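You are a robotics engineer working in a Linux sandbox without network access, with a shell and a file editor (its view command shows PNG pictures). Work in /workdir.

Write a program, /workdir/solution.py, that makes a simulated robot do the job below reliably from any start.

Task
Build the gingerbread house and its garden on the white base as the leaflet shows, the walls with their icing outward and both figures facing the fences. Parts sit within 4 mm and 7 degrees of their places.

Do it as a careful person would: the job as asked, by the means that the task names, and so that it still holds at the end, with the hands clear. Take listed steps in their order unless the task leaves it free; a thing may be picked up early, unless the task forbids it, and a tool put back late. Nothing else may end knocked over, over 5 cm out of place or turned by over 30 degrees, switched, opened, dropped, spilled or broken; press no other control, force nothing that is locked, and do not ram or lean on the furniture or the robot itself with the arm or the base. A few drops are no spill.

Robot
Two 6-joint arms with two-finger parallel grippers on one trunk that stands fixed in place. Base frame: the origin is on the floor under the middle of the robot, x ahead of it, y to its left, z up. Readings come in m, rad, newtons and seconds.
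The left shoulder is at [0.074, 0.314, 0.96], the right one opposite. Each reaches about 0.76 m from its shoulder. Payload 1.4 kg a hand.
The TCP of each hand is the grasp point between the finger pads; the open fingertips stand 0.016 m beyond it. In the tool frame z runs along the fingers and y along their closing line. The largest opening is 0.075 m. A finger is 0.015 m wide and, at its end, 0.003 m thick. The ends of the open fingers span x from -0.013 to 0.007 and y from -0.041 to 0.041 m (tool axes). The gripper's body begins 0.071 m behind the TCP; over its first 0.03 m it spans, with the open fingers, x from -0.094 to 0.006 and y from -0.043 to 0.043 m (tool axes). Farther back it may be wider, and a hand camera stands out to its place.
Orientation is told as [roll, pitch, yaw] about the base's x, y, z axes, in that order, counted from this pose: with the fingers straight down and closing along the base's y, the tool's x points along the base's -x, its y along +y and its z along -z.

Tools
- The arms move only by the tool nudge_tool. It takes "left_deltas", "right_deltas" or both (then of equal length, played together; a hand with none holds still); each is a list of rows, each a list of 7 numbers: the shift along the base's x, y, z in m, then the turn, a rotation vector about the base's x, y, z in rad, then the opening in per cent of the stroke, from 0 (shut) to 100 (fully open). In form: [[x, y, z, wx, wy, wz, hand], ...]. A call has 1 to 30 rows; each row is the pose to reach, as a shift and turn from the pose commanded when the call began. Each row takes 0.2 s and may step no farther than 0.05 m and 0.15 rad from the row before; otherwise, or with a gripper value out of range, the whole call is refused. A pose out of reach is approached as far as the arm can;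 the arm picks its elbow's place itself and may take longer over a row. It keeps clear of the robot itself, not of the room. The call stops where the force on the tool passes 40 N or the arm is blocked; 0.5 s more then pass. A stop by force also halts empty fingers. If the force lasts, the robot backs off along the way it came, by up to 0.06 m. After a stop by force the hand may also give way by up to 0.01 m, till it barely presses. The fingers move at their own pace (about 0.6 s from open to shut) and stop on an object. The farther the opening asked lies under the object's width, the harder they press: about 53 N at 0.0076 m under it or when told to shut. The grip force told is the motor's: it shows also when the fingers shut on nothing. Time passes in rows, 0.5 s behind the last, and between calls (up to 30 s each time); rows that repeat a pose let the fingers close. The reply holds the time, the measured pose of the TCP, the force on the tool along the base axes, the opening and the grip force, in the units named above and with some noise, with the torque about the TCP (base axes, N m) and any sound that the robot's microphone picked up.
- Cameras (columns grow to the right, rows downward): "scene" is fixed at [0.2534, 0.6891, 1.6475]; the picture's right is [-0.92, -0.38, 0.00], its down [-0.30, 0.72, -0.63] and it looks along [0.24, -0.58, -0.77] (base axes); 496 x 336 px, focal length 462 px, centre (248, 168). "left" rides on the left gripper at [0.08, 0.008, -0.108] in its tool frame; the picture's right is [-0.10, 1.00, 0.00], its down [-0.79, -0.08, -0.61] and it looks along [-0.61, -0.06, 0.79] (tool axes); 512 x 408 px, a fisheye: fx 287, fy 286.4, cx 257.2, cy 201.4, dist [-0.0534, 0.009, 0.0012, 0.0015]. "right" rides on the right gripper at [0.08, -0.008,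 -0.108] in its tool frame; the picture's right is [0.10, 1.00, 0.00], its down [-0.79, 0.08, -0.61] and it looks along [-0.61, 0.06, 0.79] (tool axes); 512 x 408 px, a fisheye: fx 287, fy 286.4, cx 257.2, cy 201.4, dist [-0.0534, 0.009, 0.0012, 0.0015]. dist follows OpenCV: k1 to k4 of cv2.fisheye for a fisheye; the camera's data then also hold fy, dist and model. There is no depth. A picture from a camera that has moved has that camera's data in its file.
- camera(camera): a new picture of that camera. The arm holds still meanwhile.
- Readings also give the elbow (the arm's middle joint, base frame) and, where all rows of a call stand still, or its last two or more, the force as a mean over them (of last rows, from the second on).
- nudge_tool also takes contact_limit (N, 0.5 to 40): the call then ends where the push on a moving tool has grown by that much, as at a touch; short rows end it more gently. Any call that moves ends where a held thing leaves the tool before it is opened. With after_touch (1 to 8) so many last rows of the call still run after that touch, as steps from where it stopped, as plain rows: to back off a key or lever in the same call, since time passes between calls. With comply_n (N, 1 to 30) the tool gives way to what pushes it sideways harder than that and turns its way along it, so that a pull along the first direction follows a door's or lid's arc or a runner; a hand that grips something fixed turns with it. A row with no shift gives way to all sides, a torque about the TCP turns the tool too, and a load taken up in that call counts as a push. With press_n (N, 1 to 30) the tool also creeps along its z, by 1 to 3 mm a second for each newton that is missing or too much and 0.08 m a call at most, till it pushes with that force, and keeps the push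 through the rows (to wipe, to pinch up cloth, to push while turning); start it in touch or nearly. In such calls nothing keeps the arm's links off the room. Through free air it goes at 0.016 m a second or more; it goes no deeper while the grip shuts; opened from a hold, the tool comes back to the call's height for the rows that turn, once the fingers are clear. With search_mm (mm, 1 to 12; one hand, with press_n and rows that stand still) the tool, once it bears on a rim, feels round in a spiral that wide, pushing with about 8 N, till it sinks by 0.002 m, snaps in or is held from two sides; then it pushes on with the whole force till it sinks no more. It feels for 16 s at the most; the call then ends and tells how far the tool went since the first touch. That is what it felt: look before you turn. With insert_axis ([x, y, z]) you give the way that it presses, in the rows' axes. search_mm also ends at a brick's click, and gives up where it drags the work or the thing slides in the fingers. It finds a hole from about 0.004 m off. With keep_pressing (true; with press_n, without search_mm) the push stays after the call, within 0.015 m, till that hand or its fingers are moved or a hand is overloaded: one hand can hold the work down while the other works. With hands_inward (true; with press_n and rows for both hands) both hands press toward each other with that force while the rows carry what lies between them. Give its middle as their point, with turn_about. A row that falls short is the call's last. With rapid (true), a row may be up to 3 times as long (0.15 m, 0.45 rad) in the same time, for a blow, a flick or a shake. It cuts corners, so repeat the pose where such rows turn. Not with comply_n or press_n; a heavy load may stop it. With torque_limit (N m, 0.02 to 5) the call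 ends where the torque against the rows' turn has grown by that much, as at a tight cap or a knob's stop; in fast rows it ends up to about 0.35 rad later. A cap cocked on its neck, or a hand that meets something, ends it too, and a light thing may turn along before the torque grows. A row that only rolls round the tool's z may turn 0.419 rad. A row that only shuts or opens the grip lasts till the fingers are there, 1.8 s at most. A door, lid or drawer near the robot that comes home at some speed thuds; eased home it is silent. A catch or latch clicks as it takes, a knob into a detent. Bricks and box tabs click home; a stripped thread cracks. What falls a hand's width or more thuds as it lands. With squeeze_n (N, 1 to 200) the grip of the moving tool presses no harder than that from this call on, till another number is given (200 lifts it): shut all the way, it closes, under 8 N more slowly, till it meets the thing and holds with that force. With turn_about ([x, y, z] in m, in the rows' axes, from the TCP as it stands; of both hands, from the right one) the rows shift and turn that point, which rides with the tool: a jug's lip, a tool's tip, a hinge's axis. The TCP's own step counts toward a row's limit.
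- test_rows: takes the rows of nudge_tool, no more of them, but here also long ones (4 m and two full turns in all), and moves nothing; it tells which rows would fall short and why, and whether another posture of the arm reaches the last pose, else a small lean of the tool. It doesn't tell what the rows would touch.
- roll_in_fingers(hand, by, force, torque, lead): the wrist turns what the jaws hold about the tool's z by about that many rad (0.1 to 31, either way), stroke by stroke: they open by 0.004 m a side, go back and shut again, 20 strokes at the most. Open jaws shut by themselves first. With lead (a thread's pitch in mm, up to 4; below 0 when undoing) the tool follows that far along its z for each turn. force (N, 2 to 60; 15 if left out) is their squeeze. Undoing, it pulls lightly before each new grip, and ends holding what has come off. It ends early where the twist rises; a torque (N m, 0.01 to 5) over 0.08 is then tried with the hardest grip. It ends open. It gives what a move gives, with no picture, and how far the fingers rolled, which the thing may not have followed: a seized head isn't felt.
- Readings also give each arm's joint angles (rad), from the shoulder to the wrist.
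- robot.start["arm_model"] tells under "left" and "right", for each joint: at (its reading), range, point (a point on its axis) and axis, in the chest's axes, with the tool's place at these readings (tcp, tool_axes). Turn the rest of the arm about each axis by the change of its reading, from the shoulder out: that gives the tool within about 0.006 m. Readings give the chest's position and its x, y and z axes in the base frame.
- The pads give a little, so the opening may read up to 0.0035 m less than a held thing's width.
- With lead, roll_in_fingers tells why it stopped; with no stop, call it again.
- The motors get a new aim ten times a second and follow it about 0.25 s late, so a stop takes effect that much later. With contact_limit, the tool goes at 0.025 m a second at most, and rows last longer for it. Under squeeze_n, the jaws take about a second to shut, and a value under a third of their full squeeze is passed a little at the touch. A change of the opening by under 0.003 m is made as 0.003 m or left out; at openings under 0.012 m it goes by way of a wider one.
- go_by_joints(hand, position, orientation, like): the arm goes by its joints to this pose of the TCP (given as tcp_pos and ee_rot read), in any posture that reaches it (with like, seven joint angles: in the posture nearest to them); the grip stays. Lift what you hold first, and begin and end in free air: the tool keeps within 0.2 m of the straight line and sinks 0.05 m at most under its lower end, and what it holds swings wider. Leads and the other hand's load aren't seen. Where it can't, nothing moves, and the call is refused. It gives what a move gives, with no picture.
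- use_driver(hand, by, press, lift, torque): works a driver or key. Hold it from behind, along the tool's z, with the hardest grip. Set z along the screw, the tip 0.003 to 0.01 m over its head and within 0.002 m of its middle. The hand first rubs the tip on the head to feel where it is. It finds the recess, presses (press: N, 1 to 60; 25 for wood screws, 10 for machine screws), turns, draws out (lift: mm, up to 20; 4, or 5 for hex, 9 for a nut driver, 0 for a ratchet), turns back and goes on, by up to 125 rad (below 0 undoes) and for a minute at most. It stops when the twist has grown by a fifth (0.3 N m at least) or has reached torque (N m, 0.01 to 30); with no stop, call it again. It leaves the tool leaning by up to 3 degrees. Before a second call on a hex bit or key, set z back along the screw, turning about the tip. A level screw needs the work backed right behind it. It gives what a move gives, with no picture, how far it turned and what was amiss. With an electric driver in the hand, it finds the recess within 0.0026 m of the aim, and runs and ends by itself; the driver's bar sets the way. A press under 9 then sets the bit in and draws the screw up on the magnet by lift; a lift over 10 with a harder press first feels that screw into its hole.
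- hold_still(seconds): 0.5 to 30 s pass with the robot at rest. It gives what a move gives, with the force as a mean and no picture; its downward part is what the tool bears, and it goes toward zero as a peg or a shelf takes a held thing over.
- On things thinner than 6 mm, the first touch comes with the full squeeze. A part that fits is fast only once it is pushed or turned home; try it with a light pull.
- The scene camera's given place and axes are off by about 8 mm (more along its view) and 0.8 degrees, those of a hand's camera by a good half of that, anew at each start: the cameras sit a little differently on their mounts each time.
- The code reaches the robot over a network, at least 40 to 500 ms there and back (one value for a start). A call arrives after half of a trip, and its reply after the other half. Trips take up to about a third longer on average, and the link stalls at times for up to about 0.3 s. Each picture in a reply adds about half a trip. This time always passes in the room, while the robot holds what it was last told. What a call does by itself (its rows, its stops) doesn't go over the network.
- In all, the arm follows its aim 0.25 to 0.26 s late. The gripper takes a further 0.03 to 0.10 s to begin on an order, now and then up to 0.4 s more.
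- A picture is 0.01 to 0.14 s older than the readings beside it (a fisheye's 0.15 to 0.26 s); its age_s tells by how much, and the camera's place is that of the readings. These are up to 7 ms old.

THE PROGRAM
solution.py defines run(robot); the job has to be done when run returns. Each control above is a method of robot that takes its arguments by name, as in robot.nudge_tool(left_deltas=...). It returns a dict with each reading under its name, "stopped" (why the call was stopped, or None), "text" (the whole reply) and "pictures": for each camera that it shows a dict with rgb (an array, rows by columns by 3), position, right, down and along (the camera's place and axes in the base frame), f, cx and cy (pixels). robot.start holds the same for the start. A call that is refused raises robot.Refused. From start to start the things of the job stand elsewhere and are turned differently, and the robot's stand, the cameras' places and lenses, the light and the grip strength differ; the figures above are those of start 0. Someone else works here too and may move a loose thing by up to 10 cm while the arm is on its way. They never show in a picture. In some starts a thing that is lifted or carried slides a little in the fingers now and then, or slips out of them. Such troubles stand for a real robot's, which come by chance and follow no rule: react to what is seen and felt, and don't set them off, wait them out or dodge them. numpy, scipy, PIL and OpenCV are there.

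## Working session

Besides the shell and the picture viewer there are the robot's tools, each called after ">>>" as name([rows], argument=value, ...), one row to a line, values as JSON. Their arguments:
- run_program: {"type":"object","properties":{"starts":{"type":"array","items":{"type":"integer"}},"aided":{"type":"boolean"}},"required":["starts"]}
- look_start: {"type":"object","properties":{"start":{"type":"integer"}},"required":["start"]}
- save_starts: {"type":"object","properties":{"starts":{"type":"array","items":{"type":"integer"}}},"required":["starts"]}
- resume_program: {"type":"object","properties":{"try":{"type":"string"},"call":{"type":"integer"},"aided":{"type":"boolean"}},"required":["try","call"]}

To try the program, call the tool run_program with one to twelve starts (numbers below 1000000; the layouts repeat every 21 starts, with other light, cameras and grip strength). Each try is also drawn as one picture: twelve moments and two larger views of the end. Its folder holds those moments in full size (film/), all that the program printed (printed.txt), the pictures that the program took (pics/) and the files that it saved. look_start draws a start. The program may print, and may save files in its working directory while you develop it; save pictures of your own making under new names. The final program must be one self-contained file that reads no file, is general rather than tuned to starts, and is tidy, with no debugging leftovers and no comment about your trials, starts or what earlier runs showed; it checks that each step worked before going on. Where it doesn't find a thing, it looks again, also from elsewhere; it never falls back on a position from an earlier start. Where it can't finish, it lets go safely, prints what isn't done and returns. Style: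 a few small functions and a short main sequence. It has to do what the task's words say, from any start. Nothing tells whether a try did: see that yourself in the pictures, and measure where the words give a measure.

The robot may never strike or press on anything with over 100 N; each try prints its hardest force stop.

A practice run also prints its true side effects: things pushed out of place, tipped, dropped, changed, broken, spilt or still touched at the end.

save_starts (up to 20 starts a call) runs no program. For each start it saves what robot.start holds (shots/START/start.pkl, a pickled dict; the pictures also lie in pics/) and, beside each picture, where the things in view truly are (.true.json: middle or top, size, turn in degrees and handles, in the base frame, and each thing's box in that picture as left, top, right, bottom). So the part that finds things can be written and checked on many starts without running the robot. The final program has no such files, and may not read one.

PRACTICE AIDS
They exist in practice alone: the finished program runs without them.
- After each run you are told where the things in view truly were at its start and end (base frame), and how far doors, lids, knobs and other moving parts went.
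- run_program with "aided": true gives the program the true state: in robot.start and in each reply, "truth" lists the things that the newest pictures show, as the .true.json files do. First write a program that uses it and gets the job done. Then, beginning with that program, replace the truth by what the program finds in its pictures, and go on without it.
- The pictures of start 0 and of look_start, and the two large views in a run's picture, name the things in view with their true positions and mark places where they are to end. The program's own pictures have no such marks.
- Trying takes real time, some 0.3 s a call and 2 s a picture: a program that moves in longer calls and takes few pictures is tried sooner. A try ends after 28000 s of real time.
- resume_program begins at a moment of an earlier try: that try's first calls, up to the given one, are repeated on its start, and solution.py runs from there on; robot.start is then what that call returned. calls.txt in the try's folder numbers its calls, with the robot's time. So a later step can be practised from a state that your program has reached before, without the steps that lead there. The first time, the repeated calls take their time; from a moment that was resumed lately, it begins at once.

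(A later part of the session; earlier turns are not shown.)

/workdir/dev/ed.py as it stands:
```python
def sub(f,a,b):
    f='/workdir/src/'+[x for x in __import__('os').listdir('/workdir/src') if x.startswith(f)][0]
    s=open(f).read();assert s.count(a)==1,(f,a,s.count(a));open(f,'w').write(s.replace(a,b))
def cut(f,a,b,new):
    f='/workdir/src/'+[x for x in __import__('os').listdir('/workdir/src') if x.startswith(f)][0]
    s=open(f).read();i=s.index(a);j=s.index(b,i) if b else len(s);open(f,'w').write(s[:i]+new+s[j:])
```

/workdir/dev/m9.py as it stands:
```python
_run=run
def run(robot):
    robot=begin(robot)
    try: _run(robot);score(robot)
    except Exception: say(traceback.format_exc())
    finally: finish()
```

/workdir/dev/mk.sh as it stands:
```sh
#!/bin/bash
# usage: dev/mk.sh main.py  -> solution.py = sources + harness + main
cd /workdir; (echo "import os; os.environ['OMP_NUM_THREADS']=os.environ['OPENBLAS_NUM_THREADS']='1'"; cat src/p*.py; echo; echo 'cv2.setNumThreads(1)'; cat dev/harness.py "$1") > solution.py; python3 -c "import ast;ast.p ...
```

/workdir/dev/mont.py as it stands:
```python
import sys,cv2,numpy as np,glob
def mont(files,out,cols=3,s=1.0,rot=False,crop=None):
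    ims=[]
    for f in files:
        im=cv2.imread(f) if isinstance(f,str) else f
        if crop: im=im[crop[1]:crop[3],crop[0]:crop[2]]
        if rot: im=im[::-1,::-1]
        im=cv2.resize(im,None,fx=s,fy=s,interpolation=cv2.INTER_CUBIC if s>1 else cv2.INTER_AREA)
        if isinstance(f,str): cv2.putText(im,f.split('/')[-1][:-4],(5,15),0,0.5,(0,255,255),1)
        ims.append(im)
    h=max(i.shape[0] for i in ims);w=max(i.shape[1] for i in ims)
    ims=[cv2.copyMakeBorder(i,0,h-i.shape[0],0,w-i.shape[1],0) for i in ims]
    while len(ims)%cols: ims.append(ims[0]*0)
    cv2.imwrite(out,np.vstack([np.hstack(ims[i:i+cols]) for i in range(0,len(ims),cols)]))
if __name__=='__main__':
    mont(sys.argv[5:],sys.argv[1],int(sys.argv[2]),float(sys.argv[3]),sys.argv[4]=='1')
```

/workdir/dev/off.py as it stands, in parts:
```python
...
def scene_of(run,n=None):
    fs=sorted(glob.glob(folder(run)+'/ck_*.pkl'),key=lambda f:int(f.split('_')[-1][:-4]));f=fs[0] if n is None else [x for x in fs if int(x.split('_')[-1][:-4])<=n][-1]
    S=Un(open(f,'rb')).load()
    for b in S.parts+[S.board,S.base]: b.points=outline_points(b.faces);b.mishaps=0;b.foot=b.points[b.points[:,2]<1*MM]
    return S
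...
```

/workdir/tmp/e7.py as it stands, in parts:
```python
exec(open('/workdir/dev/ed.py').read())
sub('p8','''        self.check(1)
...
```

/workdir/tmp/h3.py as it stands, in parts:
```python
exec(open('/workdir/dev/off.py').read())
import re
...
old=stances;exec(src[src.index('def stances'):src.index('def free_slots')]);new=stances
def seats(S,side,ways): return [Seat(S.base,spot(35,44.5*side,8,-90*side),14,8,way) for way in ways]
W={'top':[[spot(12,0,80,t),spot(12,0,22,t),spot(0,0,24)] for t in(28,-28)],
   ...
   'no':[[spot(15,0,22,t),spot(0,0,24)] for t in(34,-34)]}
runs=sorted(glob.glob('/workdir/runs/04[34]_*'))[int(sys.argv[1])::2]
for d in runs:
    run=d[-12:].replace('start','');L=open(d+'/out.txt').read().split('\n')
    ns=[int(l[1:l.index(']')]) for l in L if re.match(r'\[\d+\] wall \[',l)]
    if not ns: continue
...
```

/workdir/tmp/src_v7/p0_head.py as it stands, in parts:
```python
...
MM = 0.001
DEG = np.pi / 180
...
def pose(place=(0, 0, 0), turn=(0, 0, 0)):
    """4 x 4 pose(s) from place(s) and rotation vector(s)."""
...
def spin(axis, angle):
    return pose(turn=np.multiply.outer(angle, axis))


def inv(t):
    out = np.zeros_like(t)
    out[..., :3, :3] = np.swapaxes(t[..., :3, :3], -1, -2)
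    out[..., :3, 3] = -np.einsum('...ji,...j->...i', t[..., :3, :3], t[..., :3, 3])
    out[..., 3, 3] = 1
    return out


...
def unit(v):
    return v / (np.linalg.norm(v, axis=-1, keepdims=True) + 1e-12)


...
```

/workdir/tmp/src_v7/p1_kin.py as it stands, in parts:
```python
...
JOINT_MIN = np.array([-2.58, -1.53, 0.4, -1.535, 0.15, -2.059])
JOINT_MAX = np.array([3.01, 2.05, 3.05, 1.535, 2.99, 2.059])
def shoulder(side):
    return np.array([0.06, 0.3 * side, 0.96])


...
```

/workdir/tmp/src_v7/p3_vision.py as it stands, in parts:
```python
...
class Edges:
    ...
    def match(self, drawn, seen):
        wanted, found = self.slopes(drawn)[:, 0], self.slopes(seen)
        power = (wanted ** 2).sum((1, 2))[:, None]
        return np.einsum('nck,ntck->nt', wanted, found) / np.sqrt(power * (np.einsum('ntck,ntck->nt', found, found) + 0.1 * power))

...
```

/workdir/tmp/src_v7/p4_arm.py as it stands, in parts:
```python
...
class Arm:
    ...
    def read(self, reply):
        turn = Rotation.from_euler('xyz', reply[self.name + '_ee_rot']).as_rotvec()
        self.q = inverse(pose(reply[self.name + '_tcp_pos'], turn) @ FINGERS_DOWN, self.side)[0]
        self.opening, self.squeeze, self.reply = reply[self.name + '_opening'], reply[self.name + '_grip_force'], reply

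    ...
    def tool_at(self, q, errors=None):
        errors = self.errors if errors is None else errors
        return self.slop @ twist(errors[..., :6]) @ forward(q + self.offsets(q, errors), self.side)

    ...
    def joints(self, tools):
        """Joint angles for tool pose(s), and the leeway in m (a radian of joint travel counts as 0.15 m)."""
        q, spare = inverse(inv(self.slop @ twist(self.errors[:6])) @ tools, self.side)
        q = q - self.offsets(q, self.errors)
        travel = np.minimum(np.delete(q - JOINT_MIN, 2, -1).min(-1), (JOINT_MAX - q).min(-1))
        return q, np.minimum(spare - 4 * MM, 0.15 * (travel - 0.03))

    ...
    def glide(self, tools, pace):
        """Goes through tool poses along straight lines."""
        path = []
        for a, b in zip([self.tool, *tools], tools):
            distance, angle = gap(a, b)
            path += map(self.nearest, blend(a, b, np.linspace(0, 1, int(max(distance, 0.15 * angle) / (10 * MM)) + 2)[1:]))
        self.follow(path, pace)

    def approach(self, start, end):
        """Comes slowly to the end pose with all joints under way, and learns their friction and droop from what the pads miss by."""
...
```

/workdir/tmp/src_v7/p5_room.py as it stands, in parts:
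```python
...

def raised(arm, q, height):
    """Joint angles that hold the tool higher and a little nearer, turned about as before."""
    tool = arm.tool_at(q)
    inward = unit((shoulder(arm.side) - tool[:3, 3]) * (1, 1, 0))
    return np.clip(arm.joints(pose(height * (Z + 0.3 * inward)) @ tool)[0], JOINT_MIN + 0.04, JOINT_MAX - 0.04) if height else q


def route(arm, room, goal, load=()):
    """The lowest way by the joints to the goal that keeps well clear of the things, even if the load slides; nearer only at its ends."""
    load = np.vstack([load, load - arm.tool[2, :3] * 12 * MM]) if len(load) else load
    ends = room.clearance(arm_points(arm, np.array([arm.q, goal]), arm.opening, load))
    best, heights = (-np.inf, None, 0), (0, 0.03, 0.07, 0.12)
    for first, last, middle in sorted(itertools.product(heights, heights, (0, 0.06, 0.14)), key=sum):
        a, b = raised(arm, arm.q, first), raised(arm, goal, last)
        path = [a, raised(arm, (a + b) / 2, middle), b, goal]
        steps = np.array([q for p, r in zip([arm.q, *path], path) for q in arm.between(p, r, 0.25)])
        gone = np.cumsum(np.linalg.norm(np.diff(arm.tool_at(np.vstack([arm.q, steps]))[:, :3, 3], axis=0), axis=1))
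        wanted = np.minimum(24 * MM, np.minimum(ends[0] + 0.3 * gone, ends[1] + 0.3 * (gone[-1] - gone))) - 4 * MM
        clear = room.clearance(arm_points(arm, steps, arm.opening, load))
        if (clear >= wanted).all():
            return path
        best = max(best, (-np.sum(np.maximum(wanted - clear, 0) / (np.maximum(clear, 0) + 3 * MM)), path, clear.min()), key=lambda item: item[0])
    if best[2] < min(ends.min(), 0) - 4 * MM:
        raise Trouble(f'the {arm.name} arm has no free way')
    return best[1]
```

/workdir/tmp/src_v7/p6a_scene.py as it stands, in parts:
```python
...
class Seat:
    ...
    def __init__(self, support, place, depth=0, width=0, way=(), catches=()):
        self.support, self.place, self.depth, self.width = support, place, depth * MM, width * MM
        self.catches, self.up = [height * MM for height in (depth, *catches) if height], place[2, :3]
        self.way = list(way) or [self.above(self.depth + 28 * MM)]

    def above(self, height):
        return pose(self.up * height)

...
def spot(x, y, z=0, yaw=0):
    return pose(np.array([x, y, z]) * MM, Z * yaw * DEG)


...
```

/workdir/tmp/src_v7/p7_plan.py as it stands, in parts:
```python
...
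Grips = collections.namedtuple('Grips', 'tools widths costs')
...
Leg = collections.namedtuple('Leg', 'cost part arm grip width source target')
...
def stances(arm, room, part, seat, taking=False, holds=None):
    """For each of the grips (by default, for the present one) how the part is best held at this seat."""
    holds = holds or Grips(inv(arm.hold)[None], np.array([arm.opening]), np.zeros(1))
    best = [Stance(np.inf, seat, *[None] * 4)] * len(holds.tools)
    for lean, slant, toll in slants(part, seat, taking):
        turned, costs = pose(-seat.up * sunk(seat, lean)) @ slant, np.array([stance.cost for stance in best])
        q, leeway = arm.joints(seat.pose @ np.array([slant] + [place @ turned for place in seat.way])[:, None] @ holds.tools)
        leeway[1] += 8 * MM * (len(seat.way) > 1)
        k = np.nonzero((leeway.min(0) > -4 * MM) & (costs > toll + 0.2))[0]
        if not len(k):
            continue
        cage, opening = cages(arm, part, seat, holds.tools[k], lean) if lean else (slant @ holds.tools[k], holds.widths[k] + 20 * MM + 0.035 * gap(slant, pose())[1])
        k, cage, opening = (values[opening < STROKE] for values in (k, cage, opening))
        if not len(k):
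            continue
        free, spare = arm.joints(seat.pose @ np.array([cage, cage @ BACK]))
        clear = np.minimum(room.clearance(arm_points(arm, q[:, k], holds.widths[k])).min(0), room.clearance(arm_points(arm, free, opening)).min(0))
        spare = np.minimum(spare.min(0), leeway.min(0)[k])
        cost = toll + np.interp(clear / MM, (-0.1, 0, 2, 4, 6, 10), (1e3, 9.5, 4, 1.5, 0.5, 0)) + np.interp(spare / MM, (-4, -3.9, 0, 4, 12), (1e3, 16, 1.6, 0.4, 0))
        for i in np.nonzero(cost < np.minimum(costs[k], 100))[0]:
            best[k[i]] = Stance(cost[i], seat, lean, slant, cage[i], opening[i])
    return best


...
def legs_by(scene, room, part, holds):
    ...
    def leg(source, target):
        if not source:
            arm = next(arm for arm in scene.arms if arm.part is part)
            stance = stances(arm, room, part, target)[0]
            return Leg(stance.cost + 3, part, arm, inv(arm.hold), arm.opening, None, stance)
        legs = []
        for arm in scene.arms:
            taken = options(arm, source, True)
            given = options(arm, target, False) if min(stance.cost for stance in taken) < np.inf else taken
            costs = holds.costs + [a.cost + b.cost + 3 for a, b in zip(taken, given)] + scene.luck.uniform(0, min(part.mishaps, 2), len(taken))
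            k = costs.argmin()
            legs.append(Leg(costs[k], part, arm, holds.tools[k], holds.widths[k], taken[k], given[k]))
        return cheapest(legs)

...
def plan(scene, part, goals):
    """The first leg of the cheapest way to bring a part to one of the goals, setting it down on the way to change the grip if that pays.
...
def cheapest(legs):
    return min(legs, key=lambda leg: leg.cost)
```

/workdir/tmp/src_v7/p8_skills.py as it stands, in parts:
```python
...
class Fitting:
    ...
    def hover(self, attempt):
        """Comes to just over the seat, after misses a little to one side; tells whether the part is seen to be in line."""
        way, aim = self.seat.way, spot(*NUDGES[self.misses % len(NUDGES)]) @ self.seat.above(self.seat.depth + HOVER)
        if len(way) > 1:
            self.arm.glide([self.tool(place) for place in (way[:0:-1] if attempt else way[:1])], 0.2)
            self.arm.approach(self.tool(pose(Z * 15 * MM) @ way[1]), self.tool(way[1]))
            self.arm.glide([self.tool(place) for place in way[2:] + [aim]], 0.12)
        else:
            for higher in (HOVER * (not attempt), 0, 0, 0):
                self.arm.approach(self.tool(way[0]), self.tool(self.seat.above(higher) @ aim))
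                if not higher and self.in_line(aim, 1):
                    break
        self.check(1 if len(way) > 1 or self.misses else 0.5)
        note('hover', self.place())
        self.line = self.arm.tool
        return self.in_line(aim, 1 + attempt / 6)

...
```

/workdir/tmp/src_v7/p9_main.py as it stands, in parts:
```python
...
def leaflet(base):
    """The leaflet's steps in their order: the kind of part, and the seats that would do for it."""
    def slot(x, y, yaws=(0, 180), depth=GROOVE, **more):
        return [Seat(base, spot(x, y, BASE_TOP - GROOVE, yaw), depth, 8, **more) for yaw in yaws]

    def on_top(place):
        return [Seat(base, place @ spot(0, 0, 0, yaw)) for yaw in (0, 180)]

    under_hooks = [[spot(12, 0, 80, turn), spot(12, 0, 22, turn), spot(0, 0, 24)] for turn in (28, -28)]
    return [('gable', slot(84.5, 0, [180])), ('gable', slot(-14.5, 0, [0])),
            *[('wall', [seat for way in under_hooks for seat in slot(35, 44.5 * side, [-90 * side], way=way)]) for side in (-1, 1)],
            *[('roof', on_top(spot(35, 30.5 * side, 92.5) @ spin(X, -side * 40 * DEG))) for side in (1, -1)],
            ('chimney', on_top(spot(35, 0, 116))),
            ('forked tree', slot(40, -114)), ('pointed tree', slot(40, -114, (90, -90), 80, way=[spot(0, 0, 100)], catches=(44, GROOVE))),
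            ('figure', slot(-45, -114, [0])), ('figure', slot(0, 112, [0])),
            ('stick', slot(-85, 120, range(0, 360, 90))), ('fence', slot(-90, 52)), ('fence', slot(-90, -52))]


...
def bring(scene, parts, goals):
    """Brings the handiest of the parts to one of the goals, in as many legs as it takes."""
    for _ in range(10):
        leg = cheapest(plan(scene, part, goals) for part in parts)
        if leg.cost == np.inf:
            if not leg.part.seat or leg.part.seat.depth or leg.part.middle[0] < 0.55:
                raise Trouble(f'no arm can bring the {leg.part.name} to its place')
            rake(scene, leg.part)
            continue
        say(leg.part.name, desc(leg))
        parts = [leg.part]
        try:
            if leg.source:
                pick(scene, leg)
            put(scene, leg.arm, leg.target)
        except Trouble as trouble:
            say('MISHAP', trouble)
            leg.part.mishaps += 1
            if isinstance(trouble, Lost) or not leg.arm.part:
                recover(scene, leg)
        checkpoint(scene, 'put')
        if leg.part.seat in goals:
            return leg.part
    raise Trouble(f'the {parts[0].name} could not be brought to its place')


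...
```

```bash
cd /workdir && cat > tmp/e8.py <<'EOF'
exec(open('/workdir/dev/ed.py').read())
sub('p9',"    under_hooks = [[spot(12, 0, 80, turn), spot(12, 0, 22, turn), spot(0, 0, 24)] for turn in (28, -28)]\n",
"    # A wall comes down slantwise between the gables, then turns in under their hooks.\n    ways = [[spot(12, 0, 108, turn) @ spin(Y, lean * DEG), spot(12, 0, 22, turn), spot(0, 0, 24)] for turn in (28, -28) for lean in (0, 20)]\n")
sub('p9',"for way in under_hooks","for way in ways")
sub('p9',"            leg.part.mishaps += 1\n","            leg.part.mishaps += 1\n            leg.target.seat.mishaps += bool(leg.arm.part)\n")
sub('p7',"""    holds = holds or Grips(inv(arm.hold)[None], np.array([arm.opening]), np.zeros(1))
""","""    slack = 10 * MM * (not holds and len(seat.way) > 1)
    holds = holds or Grips(inv(arm.hold)[None], np.array([arm.opening]), np.zeros(1))
""")
sub('p7',"        leeway[1] += 8 * MM * (len(seat.way) > 1)\n","        leeway[1] += slack\n")
sub('p7',"return Leg(stance.cost + 3, part,","return Leg(stance.cost + 3 + 2 * target.mishaps, part,")
sub('p7',"legs.append(Leg(costs[k], part,","legs.append(Leg(costs[k] + 2 * target.mishaps, part,")
sub('p6a',"        self.way = list(way) or [self.above(self.depth + 28 * MM)]\n","        self.way, self.mishaps = list(way) or [self.above(self.depth + 28 * MM)], 0\n")
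cut('p5','def raised','def route','''def raised(arm, q, height):
    """Joint angles that hold the tool higher, turned as before; also a little nearer if the reach calls for it."""
    tool = arm.tool_at(q)
    inward = unit((shoulder(arm.side) - tool[:3, 3]) * (1, 1, 0))
    higher, leeway = arm.joints(pose(height * (Z + np.outer((0, 0.1, 0.2, 0.3), inward))) @ tool)
    return np.clip(higher[np.minimum(leeway, 0).argmax()], JOINT_MIN + 0.04, JOINT_MAX - 0.04) if height else q


''')
EOF
python3 tmp/e8.py; cat dev/base.py; sed -i 's/b.mishaps=0;b.foot/b.mishaps=0;setattr(b.seat,"mishaps",0) if b.seat else 0;b.foot/' dev/off.py; python3 tmp/h1.py 2>&1 | cut -c1-170 | head -120
```

```text
import sys,pickle,json,glob,os,time
for f in [os.path.basename(f)[:-3] for f in sorted(glob.glob("/workdir/src/p*.py"))]: exec(compile(open(f'/workdir/src/{f}.py').read().replace('        self.colour = np.array(colour, np.float32)','        self.colour = np.array(colour, np.float32);self.corners=[corners,*holes]'),f,'exec'))
sys.path.insert(0,'/workdir/dev')
from mont import mont
np.set_printoptions(precision=1,suppress=True,linewidth=200)
def toolof(r,n): return pose(r[n+'_tcp_pos'],Rotation.from_euler('xyz',r[n+'_ee_rot']).as_rotvec())@FINGERS_DOWN
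ORG={0:(.61,.05),1:(.51,-.1),2:(.46,-.1),3:(.56,-.05),4:(.56,-.05),5:(.61,0),6:(.46,-.05),7:(.46,-.05),8:(.56,0),9:(.61,-.1),10:(.56,-.05),11:(.46,0),12:(.56,-.05),13:(.61,.05),14:(.51,0),15:(.51,.1),16:(.61,0),17:(.56,0),18:(.51,-.05),19:(.51,-.1)}
MOUNT={'left':pose(np.array([79.9,7.7,-106.75])*MM,np.array([-496.7,-547.4,1601.8])*MM),'right':pose(np.array([79.9,-7.2,-106.7])*MM,np.array([-533.8,-483.7,1415.2])*MM)}
def load(f):
    p=json.load(open(f[:-4]+'.json'));p['rgb']=cv2.imread(f)[...,::-1];return View(p)
def kit(start):
    K=pose((*ORG[start%21],0.752))
    return [Body('board',BOARD,K),Body('base',BASE,K)]+[Body(k,SHAPES[k],K@pose((x*MM,y*MM,0))) for k,x,y in RACKED]
def overlay(view,bodies,s=2,rot=True,gain=1.0):
    c,d,o=render(view,bodies)
    im=cv2.resize(np.clip(view.rgb*180*gain,0,255).astype(np.uint8),None,fx=s,fy=s,interpolation=cv2.INTER_CUBIC)
    c=cv2.resize(c,im.shape[1::-1],interpolation=cv2.INTER_NEAREST)
    e=np.zeros(im.shape[:2],bool);e[:,:-1]|=abs(np.diff(c,axis=1)).sum(2)>0.03;e[:-1]|=abs(np.diff(c,axis=0)).sum(2)>0.03
    im[e]=im[e]*0.4+np.array((0,255,255))*0.6
    im=im[...,::-1]
    return np.ascontiguousarray(im[::-1,::-1] if rot and view.dist is not None else im)
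def rect(view,o,a,b,ra,rb,res,step=10):
    A,B=np.meshgrid(np.arange(ra[0],ra[1],res),np.arange(rb[0],rb[1],res))
    P=np.array(o)+(A[...,None]*np.array(a)+B[...,None]*np.array(b))*MM
    uv=view.project(P.reshape(-1,3)).reshape(*A.shape,2).astype(np.float32)
    im=np.clip(cv2.remap(view.rgb*180,uv[...,0],uv[...,1],cv2.INTER_CUBIC),0,255).astype(np.uint8)[...,::-1].copy();ov=im.copy()
    for v in np.arange(np.ceil(ra[0]/step)*step,ra[1],step):
        x=int(round((v-ra[0])/res));cv2.line(ov,(x,0),(x,im.shape[0]),(255,255,0),1);cv2.putText(im,'%d'%v,(x+2,12),0,0.38,(255,255,255),1)
    for v in np.arange(np.ceil(rb[0]/step)*step,rb[1],step):
        y=int(round((v-rb[0])/res));cv2.line(ov,(0,y),(im.shape[1],y),(255,255,0),1);cv2.putText(im,'%d'%v,(2,y-2),0,0.38,(255,255,255),1)
    return cv2.addWeighted(im,0.75,ov,0.25,0)
def scatter(x,y,c=None,size=(300,220),title=''):
    im=np.full((size[1],size[0],3),255,np.uint8);x=np.array(x,float);y=np.array(y,float)
    x0,x1,y0,y1=x.min(),x.max()+1e-9,y.min(),y.max()+1e-9
    for i in range(len(x)):
        cv2.circle(im,(int(15+(x[i]-x0)/(x1-x0)*(size[0]-30)),int(size[1]-20-(y[i]-y0)/(y1-y0)*(size[1]-40))),3,(0,0,255) if c is not None and c[i]>0 else (255,0,0),-1)
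    cv2.putText(im,'%s y %.1f..%.1f'%(title,y0,y1),(4,12),0,0.42,(0,0,0),1);cv2.putText(im,'x %.2f..%.2f'%(x0,x1),(4,size[1]-4),0,0.42,(0,0,0),1);cv2.rectangle(im,(0,0),(size[0]-1,size[1]-1),(0,0,0))
    return im
044_303 other [ 0. -0. -0. -0. -0.  0.]
 cost 0.9111111111111111 -0.05235987755982989
  q [ 7.6 11.9  6.2  6.6 12.3 -7.5] goal [ 4.4  8.8  8.8  6.4 16.1 -0.5] miss (np.float64(6.509255182485829e-05), np.float64(0.0002689785368097871)) leeway 23.16712740498
  ends [9.8 0. ]
    0 0 0 min 0 at 36/38 pt 861 567 935 [ 72.7  58.5 103.9]
    0.03 0.03 0 min 0 at 44/45 pt 861 567 935 [ 72.7  58.5 103.9]
    0.07 0.07 0 min 0 at 51/52 pt 861 567 935 [ 72.7  58.5 103.9]
    0.12 0.12 0 min 0 at 62/63 pt 861 567 935 [ 72.7  58.5 103.9]
    0.12 0.12 0.14 min 0 at 65/66 pt 861 567 935 [ 72.7  58.5 103.9]
    0.07 0 0.06 min 0 at 43/45 pt 861 567 935 [ 72.7  58.5 103.9]
 cost 0.9111111111111111 -0.05235987755982989
  q [ 7.6 11.9  6.2  6.6 12.3 -7.5] goal [ 3.   9.3  8.2  6.6 12.6  0.7] miss (np.float64(6.352351552458969e-05), np.float64(0.0002743520597719108)) leeway 18.25880364256
  ends [9.8 2. ]
    0 0 0 min 2 at 26/40 pt 646 567 935 [-17.9  62.5  94.2]
    0.03 0.03 0 min 2 at 46/47 pt 684 567 935 [ 80.5  43.7 162.6]
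    0.07 0.07 0 min 2 at 53/54 pt 684 567 935 [ 80.5  43.7 162.6]
    0.12 0.12 0 min 2 at 67/68 pt 684 567 935 [ 80.5  43.7 162.6]
    0.12 0.12 0.14 min 2 at 69/70 pt 684 567 935 [ 80.5  43.7 162.6]
    0.07 0 0.06 min 2 at 45/47 pt 684 567 935 [ 80.5  43.7 162.6]
 cost 4.802845759860956 0.10471975511965978
  q [ 7.6 11.9  6.2  6.6 12.3 -7.5] goal [ 4.9 10.7  5.1 10.3 21.1  9.1] miss (np.float64(7.488471368490432e-05), np.float64(0.00031226471047485183)) leeway 0.83197369166
  ends [9.8 2. ]
    0 0 0 min 2 at 66/69 pt 861 567 935 [ 76.5  21.8 102.7]
    0.03 0.03 0 min 2 at 74/75 pt 857 567 935 [ 60.5  25.8 104.8]
    0.07 0.07 0 min -6 at 73/82 pt 853 567 935 [-11.1   1.9 109.2]
    0.12 0.12 0 min 2 at 89/90 pt 857 567 935 [ 60.5  25.8 104.8]
    0.12 0.12 0.14 min 2 at 92/93 pt 857 567 935 [ 60.5  25.8 104.8]
    0.07 0 0.06 min 2 at 77/79 pt 857 567 935 [ 60.5  25.8 104.8]
 cost 2.2097947544521754 0.05235987755982989
  q [ 7.6 11.9  6.2  6.6 12.3 -7.5] goal [ 4.2  6.8 13.1  3.9 19.4  9.6] miss (np.float64(6.208366234593952e-05), np.float64(0.00025996713133196055)) leeway 69.3920114110
  ends [9.8 3.9]
    0 0 0 min 4 at 68/70 pt 861 567 935 [ 79.9  19.9 107.4]
    0.03 0.03 0 min 4 at 74/75 pt 861 567 935 [ 79.9  19.9 107.4]
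    0.07 0.07 0 min 4 at 83/84 pt 861 567 935 [ 79.9  19.9 107.4]
    0.12 0.12 0 min 4 at 96/97 pt 861 567 935 [ 79.9  19.9 107.4]
    0.12 0.12 0.14 min 4 at 99/100 pt 861 567 935 [ 79.9  19.9 107.4]
    0.07 0 0.06 min 4 at 75/77 pt 861 567 935 [ 79.9  19.9 107.4]
044_307 other [-0. -0.  0. -0.  0. -0.]
 cost 3.877742128593455 0.20943951023931956
  q [ -1.    8.3  12.2  11.3   8.6 -16.7] goal [ 5.  11.3  4.2 10.  20.4  9.8] miss (np.float64(0.0006679631134158988), np.float64(0.012018110480173082)) leeway -5.302921
  ends [16.6  6. ]
    0 0 0 min -28 at 66/76 pt 857 567 935 [-11.4   2.   90.4]
    0.03 0.03 0 min -45 at 73/83 pt 849 567 935 [-12.8  -1.6  70.2]
    0.07 0.07 0 min -8 at 79/87 pt 847 567 935 [-12.   -0.7 108.7]
    0.12 0.12 0 min 6 at 95/96 pt 857 567 935 [ 14.9 -49.2 104.8]
    0.12 0.12 0.14 min 6 at 93/94 pt 857 567 935 [ 14.9 -49.2 104.8]
    0.07 0 0.06 min -6 at 73/82 pt 855 567 935 [ -9.8  -2.  109.2]
 cost 2.1189681219034116 0.15707963267948966
  q [ -1.    8.3  12.2  11.3   8.6 -16.7] goal [ 4.4  7.3 12.8  3.2 18.8 10.4] miss (np.float64(4.793953113942593e-06), np.float64(1.9878380528448116e-05)) leeway 64.0677
  ends [16.6  6. ]
    0 0 0 min -36 at 67/78 pt 857 567 935 [-15.1   3.1  79.2]
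    0.03 0.03 0 min -6 at 69/82 pt 857 567 935 [-15.1   3.1 109.2]
    0.07 0.07 0 min 6 at 89/91 pt 681 567 935 [ -9.7 -44.2 148.8]
    0.12 0.12 0 min 4 at 102/104 pt 868 567 935 [-10.4 -41.5 156.8]
    0.12 0.12 0.14 min 4 at 102/104 pt 868 567 935 [-10.4 -41.5 156.8]
    0.07 0 0.06 min -17 at 73/84 pt 857 567 935 [-12.4   1.9 100.9]
 cost 9.129785472368134 0.10471975511965978
  q [ -1.    8.3  12.2  11.3   8.6 -16.7] goal [ 4.4 11.4  4.2  8.3 14.7  0.8] miss (np.float64(0.002220258253084445), np.float64(0.03331878531098879)) leeway -11.7022798
  ends [16.6  0. ]
    0 0 0 min 0 at 45/50 pt 829 567 935 [ 69.9 -33.3  95.8]
    0.03 0.03 0 min -44 at 48/58 pt 849 567 935 [-12.3   3.3  70.9]
    0.07 0.07 0 min -8 at 52/62 pt 845 567 935 [-14.9   4.1 107.1]
    0.12 0.12 0 min 0 at 69/70 pt 861 567 935 [ -7.3 -15.8 102.9]
    0.12 0.12 0.14 min 0 at 69/70 pt 861 567 935 [ -7.3 -15.8 102.9]
    0.07 0 0.06 min 0 at 52/56 pt 861 567 935 [ -9.2   6.  106.5]
 cost 4.726720587260863 0.10471975511965978
  q [ -1.    8.3  12.2  11.3   8.6 -16.7] goal [ 3.1 11.8  4.2  7.8 11.2  2.3] miss (np.float64(0.0019157030700991209), np.float64(0.028804923640689456)) leeway -10.50978
  ends [16.6  2. ]
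    0 0 0 min -15 at 49/54 pt 861 567 935 [-9.8  7.  96.7]
    0.03 0.03 0 min -19 at 50/59 pt 853 567 935 [-9.9  8.1 93.1]
    0.07 0.07 0 min -7 at 55/66 pt 847 567 935 [-17.4   0.8 110.7]
    0.12 0.12 0 min 2 at 73/74 pt 861 567 935 [ -9.2 -19.3 105.6]
    0.12 0.12 0.14 min 2 at 73/74 pt 861 567 935 [ -9.2 -19.3 105.6]
    0.07 0 0.06 min -10 at 56/60 pt 861 567 935 [-11.3  -0.8 107. ]
044_301 other [ 0. -0.  0. -0.  0.  0.]
 cost 0.8906721792385209 -0.05235987755982989
  q [  2.2   5.9  15.4   8.4  12.3 -13.5] goal [ 6.7 10.4  4.2 13.7 18.5 11.4] miss (np.float64(0.0009125432097619969), np.float64(0.01486930893633684)) leeway -6.2652035
  ends [15.8  2. ]
    0 0 0 min 0 at 67/70 pt 861 567 935 [ 73.8  58.6 102.5]
    0.03 0.03 0 min -2 at 75/77 pt 829 567 935 [-12.4  18.3 100.6]
    0.07 0.07 0 min 2 at 78/79 pt 829 567 935 [ -6.4  13.5 103.7]
    0.12 0.12 0 min 2 at 87/88 pt 829 567 935 [ -6.4  13.5 103.7]
    0.12 0.12 0.14 min 2 at 87/88 pt 829 567 935 [ -6.4  13.5 103.7]
    0.07 0 0.06 min 2 at 73/76 pt 650 567 935 [ -9.6  21.4 149.7]
 cost 7.5926493065144705 -0.4188790204786391
  q [  2.2   5.9  15.4   8.4  12.3 -13.5] goal [ 6.7 10.3  4.4 13.6 18.5 11.4] miss (np.float64(0.00040856976557692874), np.float64(0.001581523151642969)) leeway -1.63076
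  ends [15.8  2. ]
    0 0 0 min 2 at 67/70 pt 861 567 935 [ 73.3  58.9 102.4]
    0.03 0.03 0 min -2 at 75/77 pt 829 567 935 [-12.7  18.5 100.7]
    0.07 0.07 0 min 2 at 78/79 pt 861 567 935 [ 73.5  56.5 103.8]
    0.12 0.12 0 min 2 at 87/88 pt 861 567 935 [ 73.5  56.5 103.8]
    0.12 0.12 0.14 min 2 at 87/88 pt 861 567 935 [ 73.5  56.5 103.8]
    0.07 0 0.06 min 2 at 73/76 pt 834 567 935 [ -9.7  21.  137.8]
 cost 0.0 0.0
  q [  2.2   5.9  15.4   8.4  12.3 -13.5] goal [ 6.6  9.6  6.  11.4 16.2  1.6] miss (np.float64(0.0003917013471846997), np.float64(0.0015180183739512756)) leeway 3.994244
  ends [15.8  4. ]
    0 0 0 min 2 at 41/44 pt 861 567 935 [ 77.   19.6 101.9]
    0.03 0.03 0 min 4 at 49/50 pt 861 567 935 [ 76.4  14.5 103.9]
    0.07 0.07 0 min 4 at 57/58 pt 861 567 935 [ 76.4  14.5 103.9]
    0.12 0.12 0 min 4 at 64/65 pt 861 567 935 [ 76.4  14.5 103.9]
    0.12 0.12 0.14 min 4 at 63/64 pt 861 567 935 [ 76.4  14.5 103.9]
    0.07 0 0.06 min 4 at 48/50 pt 861 567 935 [ 76.4  14.5 103.9]
 cost 1.6840711110104087 -0.15707963267948966
  q [  2.2   5.9  15.4   8.4  12.3 -13.5] goal [ 7.4 10.6  4.2 12.5 18.2  1.8] miss (np.float64(0.0008300207569504359), np.float64(0.013070601366411956)) leeway -5.681422
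  ends [15.8  2. ]
    0 0 0 min 2 at 41/44 pt 857 567 935 [ 61.2  30.  103.1]
    0.03 0.03 0 min 2 at 51/52 pt 829 567 935 [ -2.4  58.9 104.3]
    0.07 0.07 0 min 2 at 55/56 pt 829 567 935 [ -2.4  58.9 104.3]
    0.12 0.12 0 min 2 at 63/64 pt 829 567 935 [ -2.4  58.9 104.3]
    0.12 0.12 0.14 min 2 at 63/64 pt 829 567 935 [ -2.4  58.9 104.3]
    0.07 0 0.06 min 2 at 48/50 pt 829 567 935 [ -2.4  58.9 104.3]
```

```bash
cd /workdir && cat > tmp/e9.py <<'EOF'
exec(open('/workdir/dev/ed.py').read())
sub('p8',"""            self.arm.glide([self.tool(place) for place in (way[:0:-1] if attempt else way[:1])], 0.2)
            self.arm.approach(self.tool(pose(Z * 15 * MM) @ way[1]), self.tool(way[1]))
""","""            above = self.seat.above(15 * MM) @ way[1]
            self.arm.glide([self.tool(place) for place in (way[:0:-1] if attempt else way[:1]) + [above]], 0.2)
            self.arm.approach(self.tool(above), self.tool(way[1]))
""")
EOF
python3 tmp/e9.py; cat > tmp/h4.py <<'EOF'
exec(open('/workdir/dev/off.py').read())
import re
runs=sorted(glob.glob('/workdir/runs/04[34]_*'))[int(sys.argv[1])::2]
for d in runs:
    run=d[-12:].replace('start','');L=open(d+'/out.txt').read().split('\n')
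    ns=[int(l[1:l.index(']')]) for l in L if re.match(r'\[\d+\] wall \[',l)]
    if not ns: continue
    S=scene_of(run,ns[0]);line=run+' L%2d'%(int(run[4:])%21);t=time.time()
    for k in(2,3):
        goals=leaflet(S.base)[k][1]
        b=cheapest(plan(S,part,goals) for part in S.parts[2:4] if part.seat.support is S.board)
        line+=' | %4.1f src %4.1f tgt %4.1f %s seat %s lean %d'%(b.cost,b.source.cost,b.target.cost,b.arm.name[0],goals.index(b.target.seat) if b.target.seat in goals else 'stop',round(b.target.lean/DEG))
        b.part.seat=goals[0];b.part.pose=goals[0].pose
    print(line,'%.0fs'%(time.time()-t),flush=True)
EOF
(timeout 560 python3 tmp/h4.py 0 > tmp/o0.txt 2>&1 & timeout 560 python3 tmp/h4.py 1 > tmp/o1.txt 2>&1; wait); sort -k2 tmp/o0.txt tmp/o1.txt
```

```text
044_294 L 0 |  6.5 src  0.0 tgt  2.6 l seat 2 lean -6 |  5.0 src  0.8 tgt  0.5 l seat 3 lean 0 14s
043_273 L 0 |  8.3 src  0.0 tgt  4.4 l seat 2 lean -3 |  5.4 src  1.0 tgt  0.9 l seat 2 lean -3 18s
044_295 L 1 |  6.6 src  0.0 tgt  0.0 l seat stop lean 0 |  4.6 src  0.5 tgt  0.6 r seat 0 lean 0 41s
043_275 L 2 |  6.1 src  0.0 tgt  0.0 l seat stop lean 0 |  4.2 src  0.6 tgt  0.3 r seat 0 lean 0 53s
043_276 L 3 |  9.3 src  0.0 tgt  5.8 l seat 3 lean 9 |  6.4 src  2.4 tgt  0.5 r seat 0 lean 0 36s
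043_277 L 4 |  8.5 src  0.0 tgt  5.0 l seat 3 lean 6 |  5.5 src  0.3 tgt  2.1 l seat 2 lean -3 39s
043_278 L 5 | 15.6 src  0.0 tgt  0.0 l seat stop lean 0 |  9.1 src  2.2 tgt  3.4 l seat 0 lean -15 40s
044_300 L 6 |  4.4 src  0.0 tgt  1.0 l seat 2 lean -3 |  4.1 src  0.7 tgt  0.0 r seat 0 lean 0 24s
044_301 L 7 |  4.3 src  0.0 tgt  0.9 l seat 3 lean 3 |  4.2 src  0.0 tgt  0.7 r seat 0 lean 0 17s
044_302 L 8 |  4.2 src  0.0 tgt  0.7 l seat 2 lean 0 |  4.4 src  0.0 tgt  1.3 l seat 3 lean -6 23s
043_282 L 9 | 10.3 src  0.0 tgt  0.0 l seat stop lean 0 | 10.1 src  0.1 tgt  0.0 l seat stop lean 0 44s
044_303 L 9 | 10.4 src  0.0 tgt  0.0 l seat stop lean 0 | 10.1 src  0.1 tgt  0.0 l seat stop lean 0 27s
043_283 L10 |  8.5 src  0.0 tgt  5.0 l seat 3 lean 6 |  6.2 src  0.3 tgt  2.5 l seat 0 lean -12 40s
044_305 L11 |  3.4 src  0.0 tgt  0.1 l seat 3 lean 0 |  3.0 src  0.0 tgt  0.0 l seat 2 lean 0 20s
044_306 L12 |  9.7 src  0.0 tgt  0.0 l seat stop lean 0 |  7.5 src  0.9 tgt  3.4 l seat 0 lean -15 28s
043_286 L13 |  5.6 src  0.0 tgt  2.1 l seat 3 lean 0 |  5.1 src  0.7 tgt  0.9 l seat 2 lean -3 11s
044_307 L13 |  5.8 src  0.0 tgt  2.3 l seat 3 lean 0 |  4.8 src  0.6 tgt  0.5 l seat 2 lean 0 7s
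044_308 L14 |  4.4 src  0.0 tgt  0.9 l seat 2 lean -3 |  3.5 src  0.0 tgt  0.1 l seat 2 lean 0 18s
043_288 L15 |  3.4 src  0.0 tgt  0.0 l seat 2 lean 0 |  3.0 src  0.0 tgt  0.0 l seat 3 lean 0 16s
044_310 L16 |  9.5 src  0.0 tgt  5.8 l seat 1 lean 15 |  6.0 src  1.4 tgt  1.1 l seat 3 lean -3 13s
043_290 L17 |  4.3 src  0.0 tgt  0.8 l seat 2 lean 0 |  3.5 src  0.0 tgt  0.1 l seat 2 lean 0 18s
043_291 L18 |  7.3 src  0.0 tgt  3.5 l seat 2 lean -3 |  4.9 src  0.5 tgt  0.9 r seat 0 lean -3 40s
044_313 L19 |  7.5 src  0.0 tgt  0.0 l seat stop lean 0 |  5.5 src  1.0 tgt  1.1 r seat 0 lean -3 40s
```

```bash
cd /workdir && dev/mk.sh dev/m9.py && df -h /workdir | tail -1
```

```text
/dev/vda        252G  6.9G   75G   9% /
```

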